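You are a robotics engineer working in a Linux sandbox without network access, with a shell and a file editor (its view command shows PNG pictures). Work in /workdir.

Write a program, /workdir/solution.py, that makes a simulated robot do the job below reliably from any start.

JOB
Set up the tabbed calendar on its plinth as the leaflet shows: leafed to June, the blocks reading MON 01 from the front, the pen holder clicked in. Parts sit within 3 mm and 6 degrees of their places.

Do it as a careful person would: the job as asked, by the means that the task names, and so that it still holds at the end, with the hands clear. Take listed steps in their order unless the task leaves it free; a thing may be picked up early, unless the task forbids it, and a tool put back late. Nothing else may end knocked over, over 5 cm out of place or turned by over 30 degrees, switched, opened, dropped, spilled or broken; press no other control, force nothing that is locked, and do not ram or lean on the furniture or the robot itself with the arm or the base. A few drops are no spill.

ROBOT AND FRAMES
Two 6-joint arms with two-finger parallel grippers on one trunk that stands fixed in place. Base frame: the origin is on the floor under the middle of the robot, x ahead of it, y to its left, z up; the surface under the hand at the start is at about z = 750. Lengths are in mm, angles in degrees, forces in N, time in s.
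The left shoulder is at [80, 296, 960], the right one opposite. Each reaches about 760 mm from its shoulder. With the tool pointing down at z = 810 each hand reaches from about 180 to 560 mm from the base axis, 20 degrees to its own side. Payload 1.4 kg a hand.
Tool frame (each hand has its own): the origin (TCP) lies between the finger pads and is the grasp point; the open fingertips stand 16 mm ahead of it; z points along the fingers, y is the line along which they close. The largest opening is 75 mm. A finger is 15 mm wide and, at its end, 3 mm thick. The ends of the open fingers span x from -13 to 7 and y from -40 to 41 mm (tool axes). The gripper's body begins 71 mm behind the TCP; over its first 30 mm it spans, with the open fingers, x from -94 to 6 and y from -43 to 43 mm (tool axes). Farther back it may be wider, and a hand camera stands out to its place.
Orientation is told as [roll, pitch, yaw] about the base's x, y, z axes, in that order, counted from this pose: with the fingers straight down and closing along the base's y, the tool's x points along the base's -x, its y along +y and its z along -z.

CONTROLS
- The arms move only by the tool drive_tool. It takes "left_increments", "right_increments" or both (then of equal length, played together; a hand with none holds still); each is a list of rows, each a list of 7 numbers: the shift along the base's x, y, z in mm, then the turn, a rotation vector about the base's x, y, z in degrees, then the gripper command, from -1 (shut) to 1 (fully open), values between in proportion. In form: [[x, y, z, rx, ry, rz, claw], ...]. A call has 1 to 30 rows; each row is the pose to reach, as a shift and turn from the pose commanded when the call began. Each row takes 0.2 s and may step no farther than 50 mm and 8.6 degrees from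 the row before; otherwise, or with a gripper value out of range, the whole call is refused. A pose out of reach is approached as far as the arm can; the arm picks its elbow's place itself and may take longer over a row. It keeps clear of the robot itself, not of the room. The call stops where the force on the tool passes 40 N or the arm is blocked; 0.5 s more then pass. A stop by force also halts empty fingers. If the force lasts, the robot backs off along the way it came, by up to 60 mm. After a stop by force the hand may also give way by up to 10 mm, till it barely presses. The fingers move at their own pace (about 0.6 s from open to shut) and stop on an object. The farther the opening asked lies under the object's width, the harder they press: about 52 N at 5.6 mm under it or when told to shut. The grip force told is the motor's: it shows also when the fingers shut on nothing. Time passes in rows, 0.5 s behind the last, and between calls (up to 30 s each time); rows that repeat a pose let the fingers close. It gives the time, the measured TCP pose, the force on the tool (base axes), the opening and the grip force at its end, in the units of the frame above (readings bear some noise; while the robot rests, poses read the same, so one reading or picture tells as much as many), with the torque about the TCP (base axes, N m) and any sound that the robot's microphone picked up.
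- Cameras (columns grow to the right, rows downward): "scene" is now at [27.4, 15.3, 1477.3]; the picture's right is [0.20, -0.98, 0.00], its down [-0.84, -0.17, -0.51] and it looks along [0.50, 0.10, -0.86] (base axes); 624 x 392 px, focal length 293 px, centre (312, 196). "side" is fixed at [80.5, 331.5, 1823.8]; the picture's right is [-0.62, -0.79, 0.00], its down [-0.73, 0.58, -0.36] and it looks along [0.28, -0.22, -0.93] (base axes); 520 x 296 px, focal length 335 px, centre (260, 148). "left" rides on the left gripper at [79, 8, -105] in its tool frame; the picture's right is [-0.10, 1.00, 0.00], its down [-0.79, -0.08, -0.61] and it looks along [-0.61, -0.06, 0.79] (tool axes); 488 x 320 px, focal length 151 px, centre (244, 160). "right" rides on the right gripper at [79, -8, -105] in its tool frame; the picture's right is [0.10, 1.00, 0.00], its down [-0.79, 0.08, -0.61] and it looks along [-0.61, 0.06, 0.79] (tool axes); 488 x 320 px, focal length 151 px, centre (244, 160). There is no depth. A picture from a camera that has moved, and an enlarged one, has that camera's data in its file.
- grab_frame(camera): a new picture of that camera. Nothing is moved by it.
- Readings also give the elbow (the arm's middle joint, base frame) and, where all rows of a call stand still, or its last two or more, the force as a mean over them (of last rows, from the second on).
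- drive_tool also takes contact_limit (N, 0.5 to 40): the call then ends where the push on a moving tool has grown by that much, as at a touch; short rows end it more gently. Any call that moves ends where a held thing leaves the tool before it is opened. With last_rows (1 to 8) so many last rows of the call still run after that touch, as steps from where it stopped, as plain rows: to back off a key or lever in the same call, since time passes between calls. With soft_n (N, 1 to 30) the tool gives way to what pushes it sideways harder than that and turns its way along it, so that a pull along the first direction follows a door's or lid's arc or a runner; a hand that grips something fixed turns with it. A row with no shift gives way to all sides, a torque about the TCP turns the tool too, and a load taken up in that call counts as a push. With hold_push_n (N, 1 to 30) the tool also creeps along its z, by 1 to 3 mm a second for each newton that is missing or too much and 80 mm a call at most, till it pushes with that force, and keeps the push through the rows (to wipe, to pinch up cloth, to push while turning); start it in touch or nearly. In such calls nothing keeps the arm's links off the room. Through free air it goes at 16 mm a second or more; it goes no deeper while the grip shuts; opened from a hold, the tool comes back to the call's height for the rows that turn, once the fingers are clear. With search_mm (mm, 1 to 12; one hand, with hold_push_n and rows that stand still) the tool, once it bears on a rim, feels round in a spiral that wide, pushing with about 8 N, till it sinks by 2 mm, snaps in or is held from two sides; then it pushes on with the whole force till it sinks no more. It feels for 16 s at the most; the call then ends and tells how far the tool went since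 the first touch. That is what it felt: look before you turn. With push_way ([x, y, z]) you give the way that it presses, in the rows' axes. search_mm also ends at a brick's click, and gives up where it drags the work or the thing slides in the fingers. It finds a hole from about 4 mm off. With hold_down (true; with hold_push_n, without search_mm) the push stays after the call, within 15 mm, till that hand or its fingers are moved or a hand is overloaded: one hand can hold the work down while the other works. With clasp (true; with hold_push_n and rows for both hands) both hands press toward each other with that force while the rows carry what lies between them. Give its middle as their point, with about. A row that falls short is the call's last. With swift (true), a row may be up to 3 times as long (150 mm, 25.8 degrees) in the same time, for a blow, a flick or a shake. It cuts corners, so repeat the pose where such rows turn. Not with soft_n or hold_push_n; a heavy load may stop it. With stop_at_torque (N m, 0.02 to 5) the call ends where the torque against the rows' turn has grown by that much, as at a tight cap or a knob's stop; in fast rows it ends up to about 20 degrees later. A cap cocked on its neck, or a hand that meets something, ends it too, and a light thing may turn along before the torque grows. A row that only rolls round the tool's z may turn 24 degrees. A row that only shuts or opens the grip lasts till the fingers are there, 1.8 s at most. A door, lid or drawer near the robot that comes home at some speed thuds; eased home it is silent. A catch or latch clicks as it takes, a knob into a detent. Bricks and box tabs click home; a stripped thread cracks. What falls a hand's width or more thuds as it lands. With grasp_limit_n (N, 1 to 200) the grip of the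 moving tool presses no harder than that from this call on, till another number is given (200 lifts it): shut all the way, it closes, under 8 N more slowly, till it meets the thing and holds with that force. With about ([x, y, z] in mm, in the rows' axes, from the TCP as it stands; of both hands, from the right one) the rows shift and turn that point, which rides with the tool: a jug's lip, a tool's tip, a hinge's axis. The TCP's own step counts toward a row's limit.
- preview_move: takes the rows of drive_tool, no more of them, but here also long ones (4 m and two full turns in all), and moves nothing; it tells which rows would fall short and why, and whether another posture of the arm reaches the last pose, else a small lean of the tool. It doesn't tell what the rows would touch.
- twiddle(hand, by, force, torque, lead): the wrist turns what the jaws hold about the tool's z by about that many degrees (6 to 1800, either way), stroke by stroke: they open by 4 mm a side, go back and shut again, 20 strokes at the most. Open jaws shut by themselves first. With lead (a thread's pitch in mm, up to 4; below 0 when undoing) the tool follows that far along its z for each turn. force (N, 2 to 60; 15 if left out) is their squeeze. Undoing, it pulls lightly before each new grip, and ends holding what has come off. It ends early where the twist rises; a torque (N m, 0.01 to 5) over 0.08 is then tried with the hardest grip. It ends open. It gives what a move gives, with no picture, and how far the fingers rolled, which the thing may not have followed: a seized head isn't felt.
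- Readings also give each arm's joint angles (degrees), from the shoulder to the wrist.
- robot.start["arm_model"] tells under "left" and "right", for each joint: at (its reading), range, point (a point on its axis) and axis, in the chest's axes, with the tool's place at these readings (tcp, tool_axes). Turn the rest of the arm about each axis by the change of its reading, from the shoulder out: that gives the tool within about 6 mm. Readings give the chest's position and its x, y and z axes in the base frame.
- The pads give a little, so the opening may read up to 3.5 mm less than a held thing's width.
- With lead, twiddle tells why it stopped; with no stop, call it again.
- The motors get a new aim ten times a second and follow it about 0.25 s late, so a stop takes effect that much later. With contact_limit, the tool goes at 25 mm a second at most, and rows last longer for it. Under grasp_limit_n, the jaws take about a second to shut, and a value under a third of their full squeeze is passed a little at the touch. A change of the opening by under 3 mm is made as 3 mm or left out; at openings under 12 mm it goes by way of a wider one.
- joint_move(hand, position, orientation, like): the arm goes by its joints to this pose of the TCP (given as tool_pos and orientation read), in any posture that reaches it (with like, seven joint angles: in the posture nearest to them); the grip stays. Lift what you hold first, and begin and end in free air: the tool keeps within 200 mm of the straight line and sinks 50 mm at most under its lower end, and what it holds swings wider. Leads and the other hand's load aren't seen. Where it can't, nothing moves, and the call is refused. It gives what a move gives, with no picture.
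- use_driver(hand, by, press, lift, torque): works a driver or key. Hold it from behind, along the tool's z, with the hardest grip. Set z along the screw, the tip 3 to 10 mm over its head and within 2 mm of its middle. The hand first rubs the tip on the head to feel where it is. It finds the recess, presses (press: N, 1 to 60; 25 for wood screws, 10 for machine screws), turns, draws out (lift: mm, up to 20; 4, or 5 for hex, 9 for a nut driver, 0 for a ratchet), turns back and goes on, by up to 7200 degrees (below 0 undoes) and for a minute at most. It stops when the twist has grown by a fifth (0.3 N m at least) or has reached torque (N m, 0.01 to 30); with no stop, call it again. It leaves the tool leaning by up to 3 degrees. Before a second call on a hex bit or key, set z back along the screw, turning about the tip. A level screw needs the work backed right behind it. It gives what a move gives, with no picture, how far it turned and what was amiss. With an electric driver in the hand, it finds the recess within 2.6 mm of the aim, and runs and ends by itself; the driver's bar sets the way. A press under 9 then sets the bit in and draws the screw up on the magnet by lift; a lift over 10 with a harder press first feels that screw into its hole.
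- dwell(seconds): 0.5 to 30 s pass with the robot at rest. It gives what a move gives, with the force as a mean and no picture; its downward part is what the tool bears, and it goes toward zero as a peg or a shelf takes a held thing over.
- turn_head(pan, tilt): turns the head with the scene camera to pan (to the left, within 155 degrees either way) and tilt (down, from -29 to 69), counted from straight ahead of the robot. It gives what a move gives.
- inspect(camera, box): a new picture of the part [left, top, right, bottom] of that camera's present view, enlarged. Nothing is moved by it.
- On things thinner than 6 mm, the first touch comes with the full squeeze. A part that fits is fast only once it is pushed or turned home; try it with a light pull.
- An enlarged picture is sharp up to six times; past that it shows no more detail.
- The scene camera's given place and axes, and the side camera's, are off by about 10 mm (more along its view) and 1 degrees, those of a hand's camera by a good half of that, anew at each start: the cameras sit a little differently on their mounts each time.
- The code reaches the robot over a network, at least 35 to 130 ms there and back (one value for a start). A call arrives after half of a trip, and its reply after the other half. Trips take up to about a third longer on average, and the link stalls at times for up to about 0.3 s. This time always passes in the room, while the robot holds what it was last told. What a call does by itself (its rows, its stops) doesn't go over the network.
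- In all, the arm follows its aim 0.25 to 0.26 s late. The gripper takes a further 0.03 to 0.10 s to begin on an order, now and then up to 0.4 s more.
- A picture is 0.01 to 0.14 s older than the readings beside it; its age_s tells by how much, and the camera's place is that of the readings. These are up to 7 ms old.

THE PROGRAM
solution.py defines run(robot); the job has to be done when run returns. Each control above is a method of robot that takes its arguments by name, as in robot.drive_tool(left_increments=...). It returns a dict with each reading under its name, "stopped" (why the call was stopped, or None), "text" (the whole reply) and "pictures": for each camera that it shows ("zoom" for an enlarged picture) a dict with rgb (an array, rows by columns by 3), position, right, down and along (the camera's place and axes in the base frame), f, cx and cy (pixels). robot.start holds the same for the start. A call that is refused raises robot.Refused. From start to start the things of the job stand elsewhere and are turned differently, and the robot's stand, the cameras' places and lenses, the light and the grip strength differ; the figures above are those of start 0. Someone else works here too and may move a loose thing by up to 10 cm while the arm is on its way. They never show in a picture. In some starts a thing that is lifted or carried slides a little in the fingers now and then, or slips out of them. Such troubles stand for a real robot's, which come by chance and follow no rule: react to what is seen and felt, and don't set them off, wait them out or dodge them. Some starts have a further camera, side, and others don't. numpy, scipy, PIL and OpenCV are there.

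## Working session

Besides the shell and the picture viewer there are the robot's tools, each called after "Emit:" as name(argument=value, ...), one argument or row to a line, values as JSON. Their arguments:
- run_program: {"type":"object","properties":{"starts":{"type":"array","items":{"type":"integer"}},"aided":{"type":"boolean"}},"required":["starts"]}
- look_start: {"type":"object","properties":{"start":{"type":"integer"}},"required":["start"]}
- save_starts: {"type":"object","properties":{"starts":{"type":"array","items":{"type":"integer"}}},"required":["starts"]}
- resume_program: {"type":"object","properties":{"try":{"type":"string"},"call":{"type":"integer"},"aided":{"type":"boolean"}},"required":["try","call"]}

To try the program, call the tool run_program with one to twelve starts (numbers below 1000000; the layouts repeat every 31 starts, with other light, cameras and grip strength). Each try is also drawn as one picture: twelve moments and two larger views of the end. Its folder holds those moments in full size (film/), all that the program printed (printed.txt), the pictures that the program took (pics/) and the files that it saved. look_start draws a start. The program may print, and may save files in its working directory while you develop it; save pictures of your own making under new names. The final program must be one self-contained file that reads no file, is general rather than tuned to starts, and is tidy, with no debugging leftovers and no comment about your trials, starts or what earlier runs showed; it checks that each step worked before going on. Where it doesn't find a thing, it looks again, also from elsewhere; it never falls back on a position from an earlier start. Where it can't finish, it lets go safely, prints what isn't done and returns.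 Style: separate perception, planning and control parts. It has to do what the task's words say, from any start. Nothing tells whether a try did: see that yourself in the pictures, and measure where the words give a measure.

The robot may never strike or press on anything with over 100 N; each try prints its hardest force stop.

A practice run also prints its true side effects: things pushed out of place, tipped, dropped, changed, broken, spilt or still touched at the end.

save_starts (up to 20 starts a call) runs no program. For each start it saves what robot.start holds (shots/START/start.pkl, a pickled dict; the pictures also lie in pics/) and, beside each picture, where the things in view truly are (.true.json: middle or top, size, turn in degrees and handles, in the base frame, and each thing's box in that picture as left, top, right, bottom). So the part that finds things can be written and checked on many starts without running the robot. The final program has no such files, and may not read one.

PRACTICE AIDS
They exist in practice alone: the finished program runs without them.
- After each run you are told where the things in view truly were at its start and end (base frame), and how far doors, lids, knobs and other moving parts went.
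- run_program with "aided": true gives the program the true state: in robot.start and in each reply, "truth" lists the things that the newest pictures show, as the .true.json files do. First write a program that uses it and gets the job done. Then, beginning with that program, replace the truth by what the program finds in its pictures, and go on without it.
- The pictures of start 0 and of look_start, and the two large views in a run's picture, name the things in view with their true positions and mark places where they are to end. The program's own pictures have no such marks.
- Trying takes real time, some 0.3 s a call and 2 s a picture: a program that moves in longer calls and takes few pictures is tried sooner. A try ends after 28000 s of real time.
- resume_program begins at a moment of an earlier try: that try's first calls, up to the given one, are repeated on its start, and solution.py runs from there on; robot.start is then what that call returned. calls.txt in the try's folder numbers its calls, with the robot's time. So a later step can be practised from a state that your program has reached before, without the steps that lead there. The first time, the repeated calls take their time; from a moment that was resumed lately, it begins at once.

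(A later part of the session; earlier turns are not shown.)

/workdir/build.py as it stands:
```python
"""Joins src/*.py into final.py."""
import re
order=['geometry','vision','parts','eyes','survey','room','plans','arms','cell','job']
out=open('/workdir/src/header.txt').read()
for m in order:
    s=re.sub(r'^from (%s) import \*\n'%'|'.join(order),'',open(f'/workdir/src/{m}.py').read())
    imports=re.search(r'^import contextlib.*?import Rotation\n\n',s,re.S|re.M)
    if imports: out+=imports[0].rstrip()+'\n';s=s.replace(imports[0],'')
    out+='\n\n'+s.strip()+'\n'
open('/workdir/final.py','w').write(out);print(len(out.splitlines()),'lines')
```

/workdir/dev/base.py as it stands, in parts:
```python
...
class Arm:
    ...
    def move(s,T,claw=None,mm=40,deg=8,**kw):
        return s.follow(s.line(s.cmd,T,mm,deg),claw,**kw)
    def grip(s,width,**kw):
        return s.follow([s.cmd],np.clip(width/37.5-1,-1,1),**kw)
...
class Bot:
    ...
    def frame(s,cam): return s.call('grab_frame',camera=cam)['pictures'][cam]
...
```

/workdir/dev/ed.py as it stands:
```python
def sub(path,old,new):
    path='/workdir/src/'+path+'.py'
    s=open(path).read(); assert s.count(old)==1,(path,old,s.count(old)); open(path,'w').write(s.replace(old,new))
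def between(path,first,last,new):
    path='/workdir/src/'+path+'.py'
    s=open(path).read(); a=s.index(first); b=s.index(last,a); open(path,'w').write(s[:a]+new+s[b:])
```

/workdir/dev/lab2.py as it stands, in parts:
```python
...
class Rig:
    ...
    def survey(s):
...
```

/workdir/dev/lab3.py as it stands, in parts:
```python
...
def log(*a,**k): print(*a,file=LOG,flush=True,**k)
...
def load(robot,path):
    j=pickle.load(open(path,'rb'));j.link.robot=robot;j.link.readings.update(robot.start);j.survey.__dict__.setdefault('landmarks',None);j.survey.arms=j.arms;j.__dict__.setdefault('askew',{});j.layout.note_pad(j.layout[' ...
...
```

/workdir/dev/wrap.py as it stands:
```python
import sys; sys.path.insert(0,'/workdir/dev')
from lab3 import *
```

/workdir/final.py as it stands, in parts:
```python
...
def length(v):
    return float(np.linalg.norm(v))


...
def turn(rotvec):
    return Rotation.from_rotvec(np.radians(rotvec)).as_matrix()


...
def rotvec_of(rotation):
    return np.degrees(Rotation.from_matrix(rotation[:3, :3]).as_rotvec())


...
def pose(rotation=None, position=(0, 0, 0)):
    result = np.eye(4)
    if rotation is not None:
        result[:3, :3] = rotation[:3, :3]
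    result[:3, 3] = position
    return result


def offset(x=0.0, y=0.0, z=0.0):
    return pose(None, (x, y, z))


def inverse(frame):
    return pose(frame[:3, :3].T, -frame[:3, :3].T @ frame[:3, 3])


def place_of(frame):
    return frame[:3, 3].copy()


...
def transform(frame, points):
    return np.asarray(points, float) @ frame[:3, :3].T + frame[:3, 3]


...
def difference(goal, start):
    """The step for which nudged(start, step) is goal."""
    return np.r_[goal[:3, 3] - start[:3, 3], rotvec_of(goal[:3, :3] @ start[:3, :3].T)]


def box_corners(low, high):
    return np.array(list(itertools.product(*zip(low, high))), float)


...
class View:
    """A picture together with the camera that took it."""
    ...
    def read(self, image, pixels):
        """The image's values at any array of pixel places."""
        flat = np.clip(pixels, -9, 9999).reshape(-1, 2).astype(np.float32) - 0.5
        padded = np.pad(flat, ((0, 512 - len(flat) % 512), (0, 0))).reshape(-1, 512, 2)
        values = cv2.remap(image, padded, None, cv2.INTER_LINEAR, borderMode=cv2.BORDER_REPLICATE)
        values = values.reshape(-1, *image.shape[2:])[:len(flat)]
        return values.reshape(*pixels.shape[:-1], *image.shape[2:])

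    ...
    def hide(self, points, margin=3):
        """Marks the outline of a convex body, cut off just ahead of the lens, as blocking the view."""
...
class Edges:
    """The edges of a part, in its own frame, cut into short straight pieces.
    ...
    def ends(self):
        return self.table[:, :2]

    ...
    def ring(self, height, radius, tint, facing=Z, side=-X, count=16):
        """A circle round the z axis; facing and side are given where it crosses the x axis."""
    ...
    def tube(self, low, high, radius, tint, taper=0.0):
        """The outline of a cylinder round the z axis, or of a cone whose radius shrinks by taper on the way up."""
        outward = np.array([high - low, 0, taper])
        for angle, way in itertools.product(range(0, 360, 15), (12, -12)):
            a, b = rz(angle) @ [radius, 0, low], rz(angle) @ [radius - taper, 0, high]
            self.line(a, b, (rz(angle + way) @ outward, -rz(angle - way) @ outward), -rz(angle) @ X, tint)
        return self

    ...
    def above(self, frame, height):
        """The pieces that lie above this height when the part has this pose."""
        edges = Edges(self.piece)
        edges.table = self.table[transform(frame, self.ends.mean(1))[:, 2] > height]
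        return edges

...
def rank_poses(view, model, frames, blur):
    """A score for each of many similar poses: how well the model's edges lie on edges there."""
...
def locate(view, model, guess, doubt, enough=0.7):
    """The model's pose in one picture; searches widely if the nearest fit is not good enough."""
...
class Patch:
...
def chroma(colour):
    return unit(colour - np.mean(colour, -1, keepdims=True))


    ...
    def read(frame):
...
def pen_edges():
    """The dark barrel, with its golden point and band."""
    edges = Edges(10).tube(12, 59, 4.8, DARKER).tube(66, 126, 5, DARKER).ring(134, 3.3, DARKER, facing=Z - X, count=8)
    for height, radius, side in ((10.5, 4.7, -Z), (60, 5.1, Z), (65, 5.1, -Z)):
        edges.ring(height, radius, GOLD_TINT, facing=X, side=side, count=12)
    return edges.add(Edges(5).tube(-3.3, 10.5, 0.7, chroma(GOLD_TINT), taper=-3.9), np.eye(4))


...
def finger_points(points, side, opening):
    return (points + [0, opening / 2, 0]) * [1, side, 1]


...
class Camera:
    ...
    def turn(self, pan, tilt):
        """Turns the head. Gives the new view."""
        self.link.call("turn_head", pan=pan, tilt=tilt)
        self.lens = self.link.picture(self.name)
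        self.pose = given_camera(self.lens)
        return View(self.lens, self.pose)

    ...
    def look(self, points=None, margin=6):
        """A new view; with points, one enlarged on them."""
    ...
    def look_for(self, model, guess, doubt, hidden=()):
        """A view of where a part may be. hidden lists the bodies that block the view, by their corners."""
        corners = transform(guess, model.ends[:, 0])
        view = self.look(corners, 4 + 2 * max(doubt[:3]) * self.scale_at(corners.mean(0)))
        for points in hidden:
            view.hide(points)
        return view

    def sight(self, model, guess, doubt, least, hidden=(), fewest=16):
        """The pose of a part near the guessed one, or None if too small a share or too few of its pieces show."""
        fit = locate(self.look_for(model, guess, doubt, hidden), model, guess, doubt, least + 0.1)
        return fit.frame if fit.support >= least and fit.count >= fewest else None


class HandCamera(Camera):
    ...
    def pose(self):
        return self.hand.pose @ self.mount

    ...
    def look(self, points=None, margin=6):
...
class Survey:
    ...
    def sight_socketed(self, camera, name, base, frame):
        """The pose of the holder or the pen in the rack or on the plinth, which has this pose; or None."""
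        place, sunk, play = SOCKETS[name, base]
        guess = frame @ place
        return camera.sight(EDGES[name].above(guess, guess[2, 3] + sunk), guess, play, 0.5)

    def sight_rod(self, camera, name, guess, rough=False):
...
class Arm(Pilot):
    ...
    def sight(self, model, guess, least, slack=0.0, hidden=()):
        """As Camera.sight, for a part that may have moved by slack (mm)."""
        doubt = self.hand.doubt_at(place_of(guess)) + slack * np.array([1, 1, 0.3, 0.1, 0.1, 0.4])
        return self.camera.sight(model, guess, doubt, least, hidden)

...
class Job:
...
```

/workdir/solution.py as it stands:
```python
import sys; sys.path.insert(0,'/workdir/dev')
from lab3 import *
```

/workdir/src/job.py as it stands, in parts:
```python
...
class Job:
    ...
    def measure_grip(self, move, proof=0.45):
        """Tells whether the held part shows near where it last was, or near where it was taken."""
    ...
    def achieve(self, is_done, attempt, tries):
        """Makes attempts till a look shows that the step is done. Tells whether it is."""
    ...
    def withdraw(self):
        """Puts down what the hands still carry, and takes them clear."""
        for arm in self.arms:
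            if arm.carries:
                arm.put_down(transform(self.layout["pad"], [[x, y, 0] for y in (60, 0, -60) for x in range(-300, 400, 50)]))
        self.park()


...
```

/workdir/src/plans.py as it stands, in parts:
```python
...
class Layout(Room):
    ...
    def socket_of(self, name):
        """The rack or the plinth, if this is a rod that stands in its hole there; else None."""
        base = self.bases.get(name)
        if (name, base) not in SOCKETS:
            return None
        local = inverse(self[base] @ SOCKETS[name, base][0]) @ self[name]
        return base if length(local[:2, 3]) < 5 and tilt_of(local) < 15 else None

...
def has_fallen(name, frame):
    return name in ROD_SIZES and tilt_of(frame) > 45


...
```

```bash
cd /workdir && cat > dev/pendata.py <<'E'
from lab3 import *
import glob,re,json
def zooms(d):
    calls=[int(l.split()[0]) for l in open(d+'/calls.txt') if l.split()[-1]=='inspect'];pics=sorted(glob.glob(d+'/pics/*_zoom.png'),key=lambda p:int(os.path.basename(p).split('_')[0]))
    return dict(zip(calls,pics)) if len(calls)==len(pics) else None
def view(path,arm):
    p=json.load(open(path[:-3]+'json'));p['rgb']=cv2.imread(path)[:,:,::-1];v=View(p,arm.camera.mount)
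    for side in(1,-1): v.hide(finger_points(FINGER_HULL,side,arm.hand.opening),2)
    v.hide(box_corners([-60,-50,-90],[14,50,-56]),2);return v
def cases():
    for d in sorted(glob.glob('/workdir/runs/1[012]*')):
        if int(os.path.basename(d)[:3])<102 or not os.path.exists(d+'/log.txt'): continue
        m=re.search(r'## hover pen \w+ true-believed \[([^\]]*)\] tilt (\S+) .*call (\d+)',open(d+'/log.txt').read());z=zooms(d)
        if not m or not z: continue
        n=int(m[3]);j=pickle.load(open(f'{d}/hover_{n}.pkl','rb'));b=[c for c in z if c<=n];a=[c for c in z if c>n]
        if a and has_fallen('pen',j.layout['pen'])==False: yield os.path.basename(d),j,np.array(m[1].split(),float),[z[b[-4]],z[b[-3]],z[a[0]]]
    j=pickle.load(open('/workdir/runs/121_start2017/hover_487.pkl','rb'))
    yield 'FAIL',j,np.zeros(3),[f'/workdir/runs/120_start2017/pics/{k}_zoom.png' for k in(486,490,500)]
E
cat > /tmp/a.py <<'E'
from pendata import *
from multiprocessing import Pool
C=list(cases())
def f(k):
    name,j,e,P=C[k];g=j.move.grip;arm=j.move.arm
    b=inverse(j.base_seen)@arm.hand.pose
    true=transform(inverse(b),transform(b@inverse(j.grip),[0,0,67])+e)-transform(inverse(g),[0,0,67])
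    model=Edges(10).add(EDGES['pen'],inverse(g));s=f'{name[:3]}_{name[9:]:4s} T{true}';cur=np.eye(4)
    for i,p in enumerate(P):
        fit=locate(view(p,arm),model,cur,(0.4,0.5,4,0.5,6,0.3))
        if i==1: err=transform(fit.frame@inverse(g),[0,0,67])-transform(inverse(g),[0,0,67])-true
        s+=f' | {fit.support:.2f} {difference(fit.frame,cur)[[0,2,4]]}';cur=fit.frame
    return s+f' E{err}',err
with Pool(8) as p: R=p.map(f,range(len(C)))
for s,_ in R: print(re.sub(r' +',' ',s).replace('[ ','['))
E=np.array([e for _,e in R[:-1]]);print(E.mean(0),E.std(0))
E
OMP_NUM_THREADS=1 ./py /tmp/a.py
```

```text
108_122 T[0.9 0.8 -1. ] | 0.81 [-0. -1.5 1.1] | 0.56 [-0.1 -1. 0.2] | 0.55 [-0. 0.5 -0.5] E[-0.5 -1.4 -1.7]
108_124 T[-1.1 0.5 -0.1] | 0.87 [-0.1 -4.6 0.6] | 0.54 [-0. 0.2 0. ] | 0.64 [-0.1 0.8 -1. ] E[1.3 -0.5 -4.3]
108_125 T[2.5 1.2 -2.9] | 0.71 [-0.2 -3.7 0.2] | 0.67 [0. 0.2 -0.2] | 0.58 [0.1 0.9 -1.3] E[-2.6 -1.2 -0.6]
108_126 T[-1.8 -0.6 -1.9] | 0.79 [-0.1 -4.8 0.1] | 0.53 [-0. -0.6 0.2] | 0.54 [-0.1 0.8 -0.7] E[1.7 0.8 -3.5]
108_127 T[-0.7 -1. -2.2] | 0.79 [-0. -2.2 1.3] | 0.88 [-0.1 0.1 0. ] | 0.52 [0. 0.7 0.9] E[1.2 0.6 0.3]
108_128 T[-0.8 -0.8 -3. ] | 0.77 [-0.2 -6.1 0.2] | 0.70 [-0.2 -0.7 0.3] | 0.64 [0.1 2.9 -3.3] E[0.8 0.2 -3.8]
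108_129 T[-0.7 0.4 -1.4] | 0.72 [0. -2.8 -0.4] | 0.71 [0.1 0.1 -0.1] | 0.53 [0.1 0.6 -1. ] E[0.6 -0.5 -1.3]
108_130 T[0.6 0.4 -2.5] | 0.86 [-0.1 -5.4 -0.1] | 0.67 [-0.1 0.1 0.1] | 0.62 [0. 1.1 -1.6] E[-0.8 -0.4 -2.8]
108_131 T[-4.1 -0.8 1.6] | 0.80 [-0.2 -5.6 -1.5] | 0.59 [-0. -0.3 0. ] | 0.48 [-0. 0.9 -1. ] E[3.1 0.1 -7.5]
108_132 T[-0. -0. -1.1] | 0.72 [0. 0.3 -0.7] | 0.75 [0. -0. -0.] | 0.61 [0.1 -0. -0.4] E[-0.3 0.1 1.3]
108_133 T[0.8 0.7 -1.1] | 0.79 [-0. -3.2 1.1] | 0.62 [-0.1 -0.9 0.2] | 0.73 [0. 2.6 -2.9] E[-0.3 -0.9 -3. ]
108_134 T[-1.1 2.3 1.3] | 0.72 [-0.2 -3.5 0.1] | 0.56 [-0.1 -0.1 -0.2] | 0.62 [-0.1 0.3 -0.4] E[0.8 -2.9 -4.9]
110_135 T[0.9 0.8 -0.8] | 0.87 [-0.1 -2.1 1.1] | 0.67 [-0.1 -0.1 -0.1] | 0.74 [-0.1 0.3 -0.2] E[-0.6 -0.7 -1.4]
110_136 T[0.4 0.5 -0.3] | 0.69 [0. -0.9 0.4] | 0.67 [0.1 -0.5 0.4] | 0.55 [0.1 0.7 -0.7] E[0.1 -0.6 -1.1]
110_137 T[1.3 1.7 -0.4] | 0.65 [0.1 0.4 -0.5] | 0.71 [0.1 -0.1 -0.1] | 0.51 [0.1 -0. -0.4] E[-1.4 -1.6 0.7]
110_138 T[-0.3 -0.4 1.8] | 0.88 [0. -0.5 -0.3] | 0.76 [-0.1 0.5 0. ] | 0.68 [-0.1 0.3 -1.4] E[0.1 0. -1.7]
110_139 T[1.8 -1.7 -1.4] | 0.81 [-0.1 -2.4 1. ] | 0.74 [-0.2 -0.2 0.3] | 0.68 [0. 2.2 -2.6] E[-1.5 1.4 -1.2]
110_140 T[2.1 -0. -1.5] | 0.78 [0.1 -1.5 1.1] | 0.62 [-0.1 0.5 -0.1] | 0.72 [-0.1 -0.3 0.2] E[-1.6 0. 0.4]
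110_141 T[0.1 -2.7 -1.2] | 0.81 [-0.1 -5. 0.6] | 0.67 [-0.1 -0.7 0.2] | 0.70 [0. 3.7 -3.9] E[0. 2.2 -4.6]
110_142 T[0.7 -1. -0.1] | 0.81 [-0.1 -2.8 0.5] | 0.81 [-0.2 0.1 0.3] | 0.63 [0.2 2.7 -2.7] E[-0.6 0.8 -2.6]
110_143 T[-3.8 -0.3 3.5] | 0.77 [-0.2 -5.7 -2.2] | 0.69 [-0.1 -0. 0.3] | 0.52 [-0. 1.5 -2. ] E[2.6 0. -9. ]
110_144 T[1.1 0.9 -1.7] | 0.86 [-0.1 -3.5 0.4] | 0.90 [-0.1 -0.1 0.1] | 0.66 [-0.1 -1.2 0.9] E[-1.1 -0.8 -1.9]
110_145 T[-0.5 2.6 -3. ] | 0.71 [0.2 8.7 -4.7] | 0.48 [-0.1 1.8 -1.5] | 0.46 [0. 0.8 0.8] E[-2.4 -2.6 13.6]
110_146 T[1.9 0.4 -0.4] | 0.81 [0.1 0.3 2.1] | 0.73 [-0.1 0.2 -0.5] | 0.72 [-0. -1.4 -1.2] E[-1.1 -0.4 0.8]
111_125 T[0.8 -0.5 -5.1] | 0.71 [-0.1 -3.8 0.9] | 0.71 [0.1 -0.4 0.1] | 0.62 [0.1 1.1 -1.2] E[-0.4 0.6 1. ]
111_131 T[-4.6 0.9 2.4] | 0.73 [-0.3 -6.7 -1.9] | 0.41 [-0. 0.3 -0.5] | 0.49 [-0.1 -1.2 1.3] E[3.2 -1.7 -8.8]
111_143 T[-1.9 -0.6 3.1] | 0.81 [-0.1 -2. -0.2] | 0.78 [-0.1 -0. 0.4] | 0.63 [-0.1 0.3 -1.2] E[1.8 0.6 -5.2]
111_146 T[-1.5 0.3 -3.1] | 0.80 [-0.1 -8.1 0. ] | 0.68 [-0.1 -0.2 -0.1] | 0.72 [-0. 1.6 -2.1] E[1.2 -0.7 -5.1]
113_634 T[-1.7 0.2 -2.3] | 0.84 [-0.1 -5. 0.1] | 0.68 [-0.1 0. 0. ] | 0.69 [-0. 1.3 -2.1] E[1.5 -0.4 -2.7]
121_2017 T[-0.3 -2. 0.5] | 0.72 [-0. -1.9 0.3] | 0.59 [-0. -0.5 0.3] | 0.72 [-0. 0.4 -0.4] E[0.5 2.2 -3. ]
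FAI_ T[-6. 0.9 8.5] | 0.81 [0.1 -0.5 1.6] | 0.54 [0. -0.3 -0. ] | 0.72 [-0.1 -0. -0.2] E[6.8 -0.5 -9.4]
[ 0.2 -0.2 -2.1] [1.5 1.2 3.9]
```

```bash
cd /workdir && nproc && cat > /tmp/a.py <<'E'
from pendata import *
from multiprocessing import Pool
C=list(cases())[:-1]
def pen(r1,r2,dz):
    edges = Edges(10).tube(12, 59, r1, DARKER).tube(66, 126, r2, DARKER).ring(134, 3.3, DARKER, facing=Z - X, count=8)
    for height, radius, side in ((10.5, r1-.1, -Z), (60+dz, r2+.1, Z), (65+dz, r2+.1, -Z)):
        edges.ring(height, radius, GOLD_TINT, facing=X, side=side, count=12)
    return edges.add(Edges(5).tube(-3.3, 10.5, 0.7, chroma(GOLD_TINT), taper=.9-r1), np.eye(4))
V=[[view(p,c[1].move.arm) for p in c[3][:2]] for c in C]
def f(par):
    out=[]
    for (name,j,e,P),vs in zip(C,V):
        g=j.move.grip;arm=j.move.arm;b=inverse(j.base_seen)@arm.hand.pose
        true=transform(inverse(b),transform(b@inverse(j.grip),[0,0,67])+e)
        model=Edges(10).add(pen(*par),inverse(g));row=[]
        for v in vs:
            fit=locate(v,model,np.eye(4),(3,0.5,3,0.5,3,0.3))
            row+=[100*fit.support,*(transform(fit.frame@inverse(g),[0,0,67])-true)[[0,2]],rotvec_of(fit.frame)[1]]
        out.append(row)
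    return par,np.median(out,0),np.std(out,0)[[1,2,3,5,6,7]]
with Pool(8) as p:
    for r in p.map(f,[(4.8,5,0),(4.5,5,0),(4.5,4.7,0),(4.5,4.5,0),(4.3,4.5,0),(4.2,4.2,0),(4.8,4.6,0),(4.8,5,2),(4.8,5,-2),(4.5,4.7,2),(4.5,4.7,-2)]): print(*r)
E
OMP_NUM_THREADS=1 ./py /tmp/a.py
```

```text
2
(4.8, 5, 0) [82.  -0.3 -1.1  0.8 71.  -1.7  1.1  1.2] [1.3 1.7 0.6 1.4 1.9 1. ]
(4.5, 5, 0) [78.9  0.3 -2.5  0.7 74.4 -1.1 -0.1  1.5] [1.2 2.2 0.7 1.3 2.1 0.9]
(4.5, 4.7, 0) [78.3  0.6 -2.1  0.4 73.5 -0.8 -0.1  1.1] [1.2 2.1 0.7 1.4 1.9 1. ]
(4.5, 4.5, 0) [77.2  0.6 -1.9  0.3 75.7 -0.6 -0.2  0.9] [1.2 2.1 0.8 1.4 2.  0.9]
(4.3, 4.5, 0) [58.7  0.3 -1.4  0.6 73.7  0.1 -1.2  1. ] [1.3 2.3 0.8 1.3 2.2 0.8]
(4.2, 4.2, 0) [58.7  0.3 -0.9  0.5 65.7  0.5 -1.3  0.8] [1.3 2.1 0.8 1.2 1.9 0.8]
(4.8, 4.6, 0) [79.8 -0.  -0.8  0.5 73.2 -1.4  0.9  1. ] [1.3 1.4 0.7 1.4 1.7 0.9]
(4.8, 5, 2) [81.6  0.5 -0.3 -0.6 73.  -0.8  2.2 -0. ] [1.3 1.2 0.7 1.6 2.  0.9]
(4.8, 5, -2) [77.5 -0.9 -2.3  2.2 69.9 -2.6 -0.3  2.4] [1.3 1.7 0.8 1.9 1.9 1.8]
(4.5, 4.7, 2) [75.2  1.6 -1.3 -0.8 76.7 -0.   0.4 -0.2] [1.3 1.7 0.8 1.5 2.1 0.9]
(4.5, 4.7, -2) [76.  -0.2 -4.2  1.7 73.8 -1.7 -1.6  2.3] [1.2 2.6 0.7 1.4 2.3 1.2]
```

```bash
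cd /workdir && cat > /tmp/a.py <<'E'
from pendata import *
from multiprocessing import Pool
C=list(cases())
def pen(r1,r2,dz):
    edges = Edges(10).tube(12, 59, r1, DARKER).tube(66, 126, r2, DARKER).ring(134, 3.3, DARKER, facing=Z - X, count=8)
    for height, radius, side in ((10.5, r1-.1, -Z), (60+dz, r2+.1, Z), (65+dz, r2+.1, -Z)):
        edges.ring(height, radius, GOLD_TINT, facing=X, side=side, count=12)
    return edges.add(Edges(5).tube(-3.3, 10.5, 0.7, chroma(GOLD_TINT), taper=.9-r1), np.eye(4))
V=[[view(p,c[1].move.arm) for p in c[3]] for c in C]
H,S=(0.4, 0.5, 2, 0.3, 0.7, 0.3), (4, 0.6, 5, 0.6, 6, 0.6)
def mg(v,model,grip,proof,tcp,H,S):
    for doubt,least in((H,.62),(S,proof)):
        if tcp:
            fit=locate(v,Edges(10).add(model,inverse(grip)),np.eye(4),doubt)
            if fit.support>least: return grip@inverse(fit.frame)
        else:
            fit=locate(v,model,inverse(grip),doubt)
            if fit.support>least: return inverse(fit.frame)
def f(a):
    par,tcp,H,S=a;out=[];model=pen(*par)
    for (name,j,e,P),vs in zip(C,V):
        g=j.move.grip;arm=j.move.arm;b=inverse(j.base_seen)@arm.hand.pose
        true=transform(inverse(b),transform(b@inverse(j.grip),[0,0,67])+e)-transform(inverse(g),[0,0,67])
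        if name=='FAIL': true*=0
        cur=g;tips=[]
        for v,proof in zip(vs,(.45,.45,.72)):
            for guess in(cur,g):
                r=mg(v,model,guess,proof,tcp,H,S)
                if r is not None: cur=r;break
            tips.append(place_of(inverse(cur))-place_of(inverse(g))-true)
        out.append(np.r_[tips[1],length(tips[2]-tips[1])])
    o=np.array(out);n=np.linalg.norm(o[:-1,:3],axis=1)
    return par,tcp,H[0],S[0],'mean',o[:-1,:3].mean(0),'sd',o[:-1,:3].std(0),'worst',np.sort(n)[-4:],'jump',np.sort(o[:,3])[-3:],'FAIL',o[-1]
S2=(2.5,0.6,4,0.6,4,0.6)
with Pool(2) as p:
    for r in p.map(f,[(m,t,H,s) for m in((4.8,5,0),(4.7,4.8,1.5)) for t,s in((0,S),(1,S),(1,S2))]): print(*r)
E
OMP_NUM_THREADS=1 ./py /tmp/a.py
```

```text
(4.8, 5, 0) 0 0.4 4 mean [-0.6 -0.1  1.5] sd [1.3 1.1 3.5] worst [7.5 8.  8.1 8.2] jump [1.8 1.9 5.3] FAIL [-0.3  0.3  9.2  0.2]
(4.8, 5, 0) 1 0.4 4 mean [ 0.1 -0.3 -1.5] sd [1.2 1.2 2.4] worst [4.9 5.6 6.7 7.2] jump [3.1 3.3 3.6] FAIL [ 1.3 -0.   2.8  0.2]
(4.8, 5, 0) 1 0.4 2.5 mean [ 0.3 -0.3 -2.1] sd [1.2 1.2 2.2] worst [5.6 6.3 6.6 7.2] jump [3.  3.3 3.6] FAIL [ 1.8 -0.1  0.9  0.2]
(4.7, 4.8, 1.5) 0 0.4 4 mean [-0.5 -0.1  1.2] sd [1.5 1.1 3.1] worst [7.8 7.9 8.5 8.9] jump [1.8 1.9 3.7] FAIL [ 0.3 -0.1  2.   0.8]
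(4.7, 4.8, 1.5) 1 0.4 4 mean [-0.3 -0.2  0.1] sd [1.2 1.2 2.1] worst [4.  4.2 4.6 4.8] jump [1.9 2.  7.4] FAIL [ 1.4 -0.1  1.7  0.4]
(4.7, 4.8, 1.5) 1 0.4 2.5 mean [-0.2 -0.2 -0.1] sd [1.2 1.2 1.9] worst [3.5 3.7 3.8 4.3] jump [1.3 1.4 1.9] FAIL [ 1.4 -0.1  1.7  0.4]
```

```bash
cd /workdir && cat > /tmp/a.py <<'E'
from pendata import *
from multiprocessing import Pool
C=[]
for d in sorted(glob.glob('/workdir/runs/1[012]*')):
    if int(os.path.basename(d)[:3])<108 or not os.path.exists(d+'/log.txt'): continue
    z=zooms(d);t=open(d+'/log.txt').read()
    for name in('weekday','white','red','holder'):
        m=re.search(r'## hover %s \w+ true-believed \[([^\]]*)\] tilt (\S+) .*call (\d+)'%name,t)
        if m and z:
            n=int(m[3]);b=[c for c in z if c<=n]
            if len(b)>3: C.append((name,f'{d}/hover_{n}.pkl',np.array(m[1].split(),float),[z[b[-4]],z[b[-3]]]))
H,S=(0.4, 0.5, 2, 0.3, 0.7, 0.3), (4, 0.6, 5, 0.6, 6, 0.6)
S2=(2.5,0.6,4,0.6,4,0.6)
def mg(v,model,grip,proof,tcp,H,S):
    for doubt,least in((H,.62),(S,proof)):
        if tcp:
            fit=locate(v,Edges(10).add(model,inverse(grip)),np.eye(4),doubt)
            if fit.support>least: return grip@inverse(fit.frame)
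        else:
            fit=locate(v,model,inverse(grip),doubt)
            if fit.support>least: return inverse(fit.frame)
def f(c):
    name,path,e,P=c;j=pickle.load(open(path,'rb'));g=j.move.grip;arm=j.move.arm;b=inverse(j.base_seen)@arm.hand.pose;mid=[0,0,28*(name=='holder')]
    true=transform(inverse(b),transform(b@inverse(j.grip),mid)+e);vs=[view(p,arm) for p in P];out=[]
    for tcp,s in((0,S),(1,S),(1,S2)):
        cur=g
        for v in vs:
            for guess in(cur,g):
                r=mg(v,EDGES[name],guess,.45,tcp,H,s)
                if r is not None: cur=r;break
        out.append(np.r_[transform(inverse(cur),mid)-true,r is None])
    return out
print([EDGES[n].prints is None for n in('weekday','white','holder')])
with Pool(2) as p: R=np.array(p.map(f,C))
for name in('weekday','white','red','holder'):
    r=R[[c[0]==name for c in C]]
    for k in range(3): print(name,k,len(r),r[:,k,:3].mean(0),r[:,k,:3].std(0),np.sort(np.linalg.norm(r[:,k,:3],axis=1))[-4:],r[:,k,3].sum())
E
OMP_NUM_THREADS=1 ./py /tmp/a.py
```

```text
[True, True, True]
weekday 0 30 [ 0.5 -0.3  1.8] [4.8 1.9 7.4] [ 7.8  8.2 12.3 44.3] 11.0
weekday 1 30 [-0.6 -0.3  0.9] [2.7 1.9 3.2] [ 7.8  8.3  8.4 12.6] 12.0
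weekday 2 30 [-0.4 -0.4  0.1] [2.4 1.9 3.2] [ 7.4  7.8  7.9 10.1] 13.0
white 0 30 [1.1 0.3 2.6] [4.2 1.1 5.5] [12.  12.  17.2 19.3] 5.0
white 1 30 [0.7 0.2 2.1] [4.2 1.1 5.6] [11.8 12.5 14.6 17.7] 5.0
white 2 30 [0.7 0.2 1.7] [2.7 1.1 4.4] [10.3 10.9 11.4 12.7] 9.0
red 0 30 [-0.2  0.1 -0.9] [0.9 0.9 1.2] [2.7 3.7 4.4 4.5] 4.0
red 1 30 [ 0.3  0.2 -1. ] [2.1 0.9 1.6] [ 3.7  4.4  5.5 10.9] 3.0
red 2 30 [-0.1  0.1 -1.1] [1.  0.9 1.2] [2.9 3.7 4.4 5.5] 4.0
holder 0 30 [ 0.2 -0.2  0.1] [1.9 1.  9. ] [ 5.5  6.7  7.4 47.3] 0.0
holder 1 30 [ 0.8 -0.2 -2.1] [1.7 1.1 2.4] [6.8 7.3 7.4 8.3] 1.0
holder 2 30 [ 0.7 -0.2 -2.2] [1.9 1.1 2.2] [6.8 7.3 7.4 8.3] 1.0
```

```bash
cd /workdir && grep -n "^def sweep_poses" -A12 src/vision.py; sed -n 54,66p src/parts.py; grep -n "def turned_about" -A4 src/geometry.py; grep -n "class Edges" -A16 src/vision.py | tail -8; grep -n "measure_grip" src/*.py
```

```text
344:def sweep_poses(view, model, guess, reach, yaws, count=10):
345-    """For each of these turns about the vertical, the best pose within reach (mm) of the guess; the best first."""
346-    steps = np.linspace(-reach, reach, count + 1)
347-    ranked = []
348-    for yaw in yaws:
349-        turned = turned_about(guess, rz(yaw), transform(guess, model.middle))
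350-        frames = [shifted(turned, [x, y, 0]) for x in steps for y in steps]
351-        scores = rank_poses(view, model, frames, 1.1 * reach / count)
352-        ranked.append((scores.max(), frames[scores.argmax()]))
353-    return [frame for _, frame in sorted(ranked, key=lambda each: -each[0])]
354-
355-
356-def locate(view, model, guess, doubt, enough=0.7):

# The holes that the rods stand in: a rod's pose there, how much of it is hidden, and its play.
SOCKETS = {("holder", "rack"): (offset(-28, 0, 24), 10, (1, 1, 0.7, 0.7, 0.7, 0.1)),
           ("holder", "plinth"): (SEATS["holder"], 10, (0.5, 0.5, 0.5, 3, 3, 0.1)),
           ("pen", "rack"): (offset(30, 0, 5), 36, (1, 1, 0.7, 2, 2, 0.1)),
           ("pen", "plinth"): (SEATS["pen"], 50, (0.8, 0.8, 0.5, 3, 3, 0.1))}

# The poses in which the loose parts come to rest on a level top, with their middles over the origin.
STANCES = {"weekday": [offset(z=15), pose(ry(90), 31 * Z)], "white": [offset(z=15)], "red": [offset(z=15)],
           "holder": [pose(ry(94), [-28, 0, 13]), pose(ry(-94), [28, 0, 13]), np.eye(4), pose(ry(180), 56 * Z)],
           "pen": [pose(ry(90), [-67, 0, 5]), pose(ry(-90), [67, 0, 5])]}

PAD_CORNERS = np.array([[-430.0, -160, 0], [430, -160, 0], [430, 160, 0], [-430, 160, 0]])
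114:def turned_about(frame, rotation, centre):
115-    return pose(rotation @ frame[:3, :3], centre + rotation @ (frame[:3, 3] - centre))
116-
117-
118-def nudged(frame, step):
77-        self.piece = piece
78-        self.table = np.zeros((0, 6, 3))
79-        self.prints = None
80-
81-    @property
82-    def ends(self):
83-        return self.table[:, :2]
84-
src/eyes.py:91:    def measure_grip(self, model, grip, proof):
src/job.py:341:        self.measure_grip(move)
src/job.py:343:    def measure_grip(self, move, proof=0.45):
src/job.py:346:            grip = move.arm.camera.measure_grip(EDGES[move.name], guess, proof)
src/job.py:359:        need(self.measure_grip(move), f"the {TITLES[name]} is not to be seen in the hand")
src/job.py:388:        self.measure_grip(move, proof=0.72)
```

```bash
cd /workdir && cat > /tmp/e.py <<'E'
from ed import *
sub('eyes','''    def measure_grip(self, model, grip, proof):
        """The hand's pose in the frame of the part that it holds, or None. proof is the support that a slip needs."""
        held, slipped = (0.4, 0.5, 2, 0.3, 0.7, 0.3), (4, 0.6, 5, 0.6, 6, 0.6)
        view = self.look_for(model, self.hand.pose @ inverse(grip), slipped)
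        view.camera = self.mount
        for doubt, least in ((held, 0.62), (slipped, proof)):
            fit = locate(view, model, inverse(grip), doubt)
            if fit.support > least:
                return inverse(fit.frame)
''','''    def measure_grip(self, name, grip, proof):
        """The hand's pose in the frame of the part that it holds, or None. proof is the support that a slip needs.

        The long pen is fitted about the point between the pads, where it pivots.
        """
        held, slipped, pivot = (0.4, 0.5, 2, 0.3, 0.7, 0.3), (4, 0.6, 5, 0.6, 6, 0.6), np.eye(4)
        view = self.look_for(EDGES[name], self.hand.pose @ inverse(grip), slipped)
        view.camera = self.mount
        if name == "pen":
            slipped, pivot = (2.5, 0.6, 4, 0.6, 5, 0.6), grip
        for doubt, least in ((held, 0.62), (slipped, proof)):
            fit = locate(view, Edges(EDGES[name].piece).add(EDGES[name], inverse(pivot)), inverse(grip) @ pivot, doubt)
            if fit.support > least:
                return pivot @ inverse(fit.frame)
''')
sub('job','measure_grip(EDGES[move.name], guess, proof)','measure_grip(move.name, guess, proof)')
sub('parts','''    edges = Edges(10).tube(12, 59, 4.8, DARKER).tube(66, 126, 5, DARKER).ring''','''    edges = Edges(10).tube(12, 59, 4.7, DARKER).tube(66, 126, 4.8, DARKER).ring''')
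sub('parts','((10.5, 4.7, -Z), (60, 5.1, Z), (65, 5.1, -Z))','((10.5, 4.6, -Z), (61.5, 4.9, Z), (66.5, 4.9, -Z))')
sub('parts','taper=-3.9','taper=-3.8')
sub('parts','''
# The poses in which the loose parts come to rest''','''# On the plinth: the poses of a pen that leans in the holder's mouth with only its point inside.
WEDGED_PEN = [SEATS["pen"] @ pose(turn(lean * rz(heading) @ X), BORE_DEPTH * Z) @ offset(z=-14)
              for lean in range(14, 31, 2) for heading in range(0, 360, 4)]

# The poses in which the loose parts come to rest''')
sub('survey','''        return camera.sight(EDGES[name].above(guess, guess[2, 3] + sunk), guess, play, 0.5)
''','''        seen = camera.sight(EDGES[name].above(guess, guess[2, 3] + sunk), guess, play, 0.5)
        if seen is None and name == "pen" and base == self.layout.socket_of("holder") == "plinth":
            return self.sight_wedged_pen(camera, frame)
        return seen

    def sight_wedged_pen(self, camera, plinth):
        frames, model = plinth @ WEDGED_PEN, EDGES["pen"].above(np.eye(4), 20)
        view = camera.look(np.concatenate([transform(frame, model.ends[::4, 0]) for frame in frames]))
        likeliest = frames[np.argsort(-rank_poses(view, model, frames, 1.5))[:8]]
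        fit = max((locate(view, model, each, (1, 1, 2, 2, 2, 0.1)) for each in likeliest), key=lambda each: each.count * each.support ** 2)
        return fit.frame if fit.count > 16 and fit.support > 0.6 else None
''')
E
./py /tmp/e.py; cat > /tmp/a.py <<'E'
from pendata import *
from multiprocessing import Pool
C=list(cases())
def f(c):
    name,j,e,P=c;g=j.move.grip;arm=j.move.arm;b=inverse(j.base_seen)@arm.hand.pose
    true=(transform(inverse(b),transform(b@inverse(j.grip),[0,0,67])+e)-transform(inverse(g),[0,0,67]))*(name!='FAIL')
    vs=[view(p,arm) for p in P];out=[]
    def mg(v,cur,proof):
        arm.camera.look_for=lambda *a:v;r=arm.camera.measure_grip('pen',cur,proof);return cur if r is None else r
    err=lambda cur:length(place_of(inverse(cur))-place_of(inverse(g))-true)
    a=mg(vs[1],mg(vs[0],g,.45),.45);out=[err(a),length(place_of(inverse(mg(vs[2],a,.72)))-place_of(inverse(a)))]
    for d in(pose(ry(8)),pose(ry(-8)),offset(z=7),offset(z=-7)): out.append(err(mg(vs[1],g@d,.45)))
    return out
with Pool(2) as p: R=np.array(p.map(f,C))
print(np.percentile(R,[50,90,100],axis=0),R[-1])
E
OMP_NUM_THREADS=1 ./py /tmp/a.py; ./rs 121_start2017 520
```

```text
[[ 2.2  0.4  2.7  2.8  2.1  3. ]
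 [ 3.5  1.3  7.8  3.9  5.1  5.5]
 [ 4.3  1.9 13.   4.9  8.   7.4]] [2.2 0.4 3.2 3.9 2.  3. ]
```

```bash
cd /workdir && cp dev/wrap.py solution.py && cat >> solution.py <<'E'
def run(robot):
    j=load(robot,'/workdir/runs/121_start2017/state_520.pkl')
    DUMP[0]=0
    print(j.achieve(partial(j.is_seated,'pen'),partial(j.seat,'pen'),4));j.withdraw()
E
```

```text
(no output)
```

Emit:
resume_program(
  try="120_start2017",
  call=462,
  aided=true,
)

```text
start 2017: the program ran to its end; ended at 606 s after 44 calls; force stops 0; side effects: none; picture: runs/122_start2017/film.png
truly, at the start (base frame, mm): calendar plinth middle [470.0, -62.0, 764.0], turned 98.0 degrees; date cube middle [318.0, -32.0, 770.0], turned -13.0 degrees; tabbed calendar middle [426.0, 247.0, 794.0], turned -90.0 degrees; weekday block middle [365.0, -364.0, 770.0], turned -82.0 degrees; date cube middle [289.0, -281.0, 770.0], turned 43.0 degrees; desk pen middle [534.0, -383.0, 827.0], turned -90.0 degrees; pen holder middle [535.0, -325.0, 807.0], turned -90.0 degrees; desk pad middle [433.0, -53.0, 752.0], turned -90.0 degrees; back board middle [415.0, 246.0, 792.0], turned to -0.0 degrees (shut 0.0, open 28.0); tabbed january leaf middle [435.0, 245.0, 798.0], turned to -0.0 degrees (shut 0.0, open 329.0); tabbed march leaf middle [435.0, 245.0, 798.0], turned to -0.0 degrees (shut 0.0, open 329.0); tabbed may leaf middle [436.0, 245.0, 797.0], turned to -0.0 degrees (shut 0.0, open 329.0); tabbed july leaf middle [436.0, 245.0, 797.0], turned to -0.0 degrees (shut 0.0, open 329.0); tabbed september leaf middle [436.0, 245.0, 796.0], turned to -0.0 degrees (shut 0.0, open 329.0); tabbed november leaf middle [437.0, 245.0, 796.0], turned to -0.0 degrees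 (shut 0.0, open 329.0); tabbed february leaf middle [435.0, 249.0, 798.0], turned to -0.0 degrees (shut 0.0, open 329.0)
truly, at the end (base frame, mm): calendar plinth middle [458.0, -89.0, 764.0], turned -90.0 degrees; date cube middle [395.0, -66.0, 782.0], turned -90.0 degrees; tabbed calendar middle [470.0, -72.0, 855.0], turned -91.0 degrees; weekday block middle [396.0, -9.0, 782.0], turned -91.0 degrees; date cube middle [395.0, -108.0, 782.0], turned -91.0 degrees; desk pen middle [406.0, -225.0, 846.0], turned -129.0 degrees; pen holder middle [404.0, -224.0, 791.0], turned 90.0 degrees; memo block middle [443.0, 248.0, 773.0], turned -95.0 degrees; pen middle [440.0, -710.0, 755.0], turned -10.0 degrees; drilled block middle [534.0, -354.0, 772.0], turned -90.0 degrees; pen middle [400.0, -755.0, 755.0], turned 5.0 degrees; highlighter middle [420.0, -805.0, 759.0], turned -4.0 degrees
truly, parts that move: back board turns from 0 (shut) to 28 (open) degrees: -0 at the start, -0 to 28 on the way, 28 at the end; tabbed january leaf turns from 0 (shut) to 329 (open) degrees: -0 at the start, -0 to 329.8 on the way, 329.2 at the end; tabbed march leaf turns from 0 (shut) to 329 (open) degrees: -0 at the start, -0 to 329.7 on the way, 329.2 at the end; tabbed may leaf turns from 0 (shut) to 329 (open) degrees: -0 at the start, -0 to 329.3 on the way, 329.2 at the end; tabbed july leaf turns from 0 (shut) to 329 (open) degrees: -0 at the start, -0 to -0 on the way, -0 at the end; tabbed september leaf turns from 0 (shut) to 329 (open) degrees: -0 at the start, -0 to -0 on the way, -0 at the end; tabbed november leaf turns from 0 (shut) to 329 (open) degrees: -0 at the start, -0 to -0 on the way, -0 at the end; tabbed february leaf turns from 0 (shut) to 329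 (open) degrees: -0 at the start, -0 to 329.8 on the way, 329.2 at the end
True
```

```bash
cd /workdir && grep -v "sight_large" runs/122_start2017/log.txt | sed -E 's/ +/ /g; s/cube\[.*(pen\[)/\1/' | cut -c1-170 | head -30; cp -r src backup/src_123
```

```text
 [3] sight_socketed_pen 0.07 2 [ 0.1 0. 0. 0.3 0.4 -0. ] wk 0.05
 [4] <genexpr> 0.83 40 [-0.5 0.1 0. 0.2 0.4 0. ] wk 0.58
 [5] <genexpr> 0.84 37 [-0.5 0.1 0.3 -0. 2.1 0. ] wk 0.64
 [6] <genexpr> 0.5 20 [ 0.2 -0.1 0.1 -0.5 -0.4 0. ] wk 0.18
 [7] <genexpr> 0.46 18 [ 0.3 0.3 -0. 0.2 -0.4 0. ] wk 0.23
 [8] <genexpr> 0.81 39 [0.2 0.2 1.2 1.1 1.3 0. ] wk 0.55
 [9] <genexpr> 0.79 30 [-0.2 -0. -0.2 -1.2 -1.5 0. ] wk 0.58
 [10] <genexpr> 0.45 18 [ 0.4 0.3 0.4 0.3 1.7 -0. ] wk 0.22
 [11] <genexpr> 0.79 30 [-0.3 -0.1 0.1 -1.4 0.2 0. ] wk 0.58
## is_seated_pen False [ 0.7 -6.1 27.2 -24.2 -3.1 0.1] call 4 t 561.5 pen[-2.6 21.3 21. ] 19/24 hold[ 0.4 -0.7 0. ] -180/0
 [12] <genexpr>_pen 0.66 43 [ 2.1 -0.2 -7.7 -1.2 1.8 0.7] wk 0.63
 [13] measure_grip_pen 0.73 36 [-1.1 -0.3 -7.6 -0.1 -2.4 0. ] wk 0.68
 [14] measure_grip_pen 0.84 41 [ 0. -0. -0.1 -0.1 0.1 0.1] wk 0.78
 [15] sight_plinth_past_pen 0.79 89 [-2. -1.6 -0. -0.1 0.2 0.1] wk 0.73
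 [16] sight_plinth_past_pen 0.7 75 [-0.6 0.4 -0.1 -0. -0. 0.2] wk 0.63
## hover pen right true-believed [1.9 0.2 0.4] tilt 3 0 toolz [ 0.4 0.4 -0.8] grip [ 3.5 0.3 -6.9 -0.2 2.3 0. ] call 30
 [17] measure_grip_pen 0.66 33 [-0.2 0.1 -0.1 0. -0.7 -0. ] wk 0.62
## seat_pen None call 40 t 602.3 
 [20] sight_socketed_pen 0.82 28 [-0.7 0.9 -0.2 2.3 2.3 -0. ] wk 0.71
## is_seated_pen True [-0.9 -0.7 -0.2 -2.3 2.3 -0. ] call 44 t 605.6 pen[1.4 1.3 0. ] -39/3 hold[ 0.4 -0.7 0. ] -180/0
```

```bash
cd /workdir && python3 build.py && cp final.py backup/final_123.py && cp dev/wrap.py solution.py && cat >> solution.py <<'E'
_hu=Job.holder_is_upright
def holder_is_upright(j):
    r=_hu(j);log('## probe',j.survey.sight_wedged_pen(j.survey.head,j.layout['plinth']) is not None);return r
Job.holder_is_upright=holder_is_upright
E
```

```text
2985 lines
```

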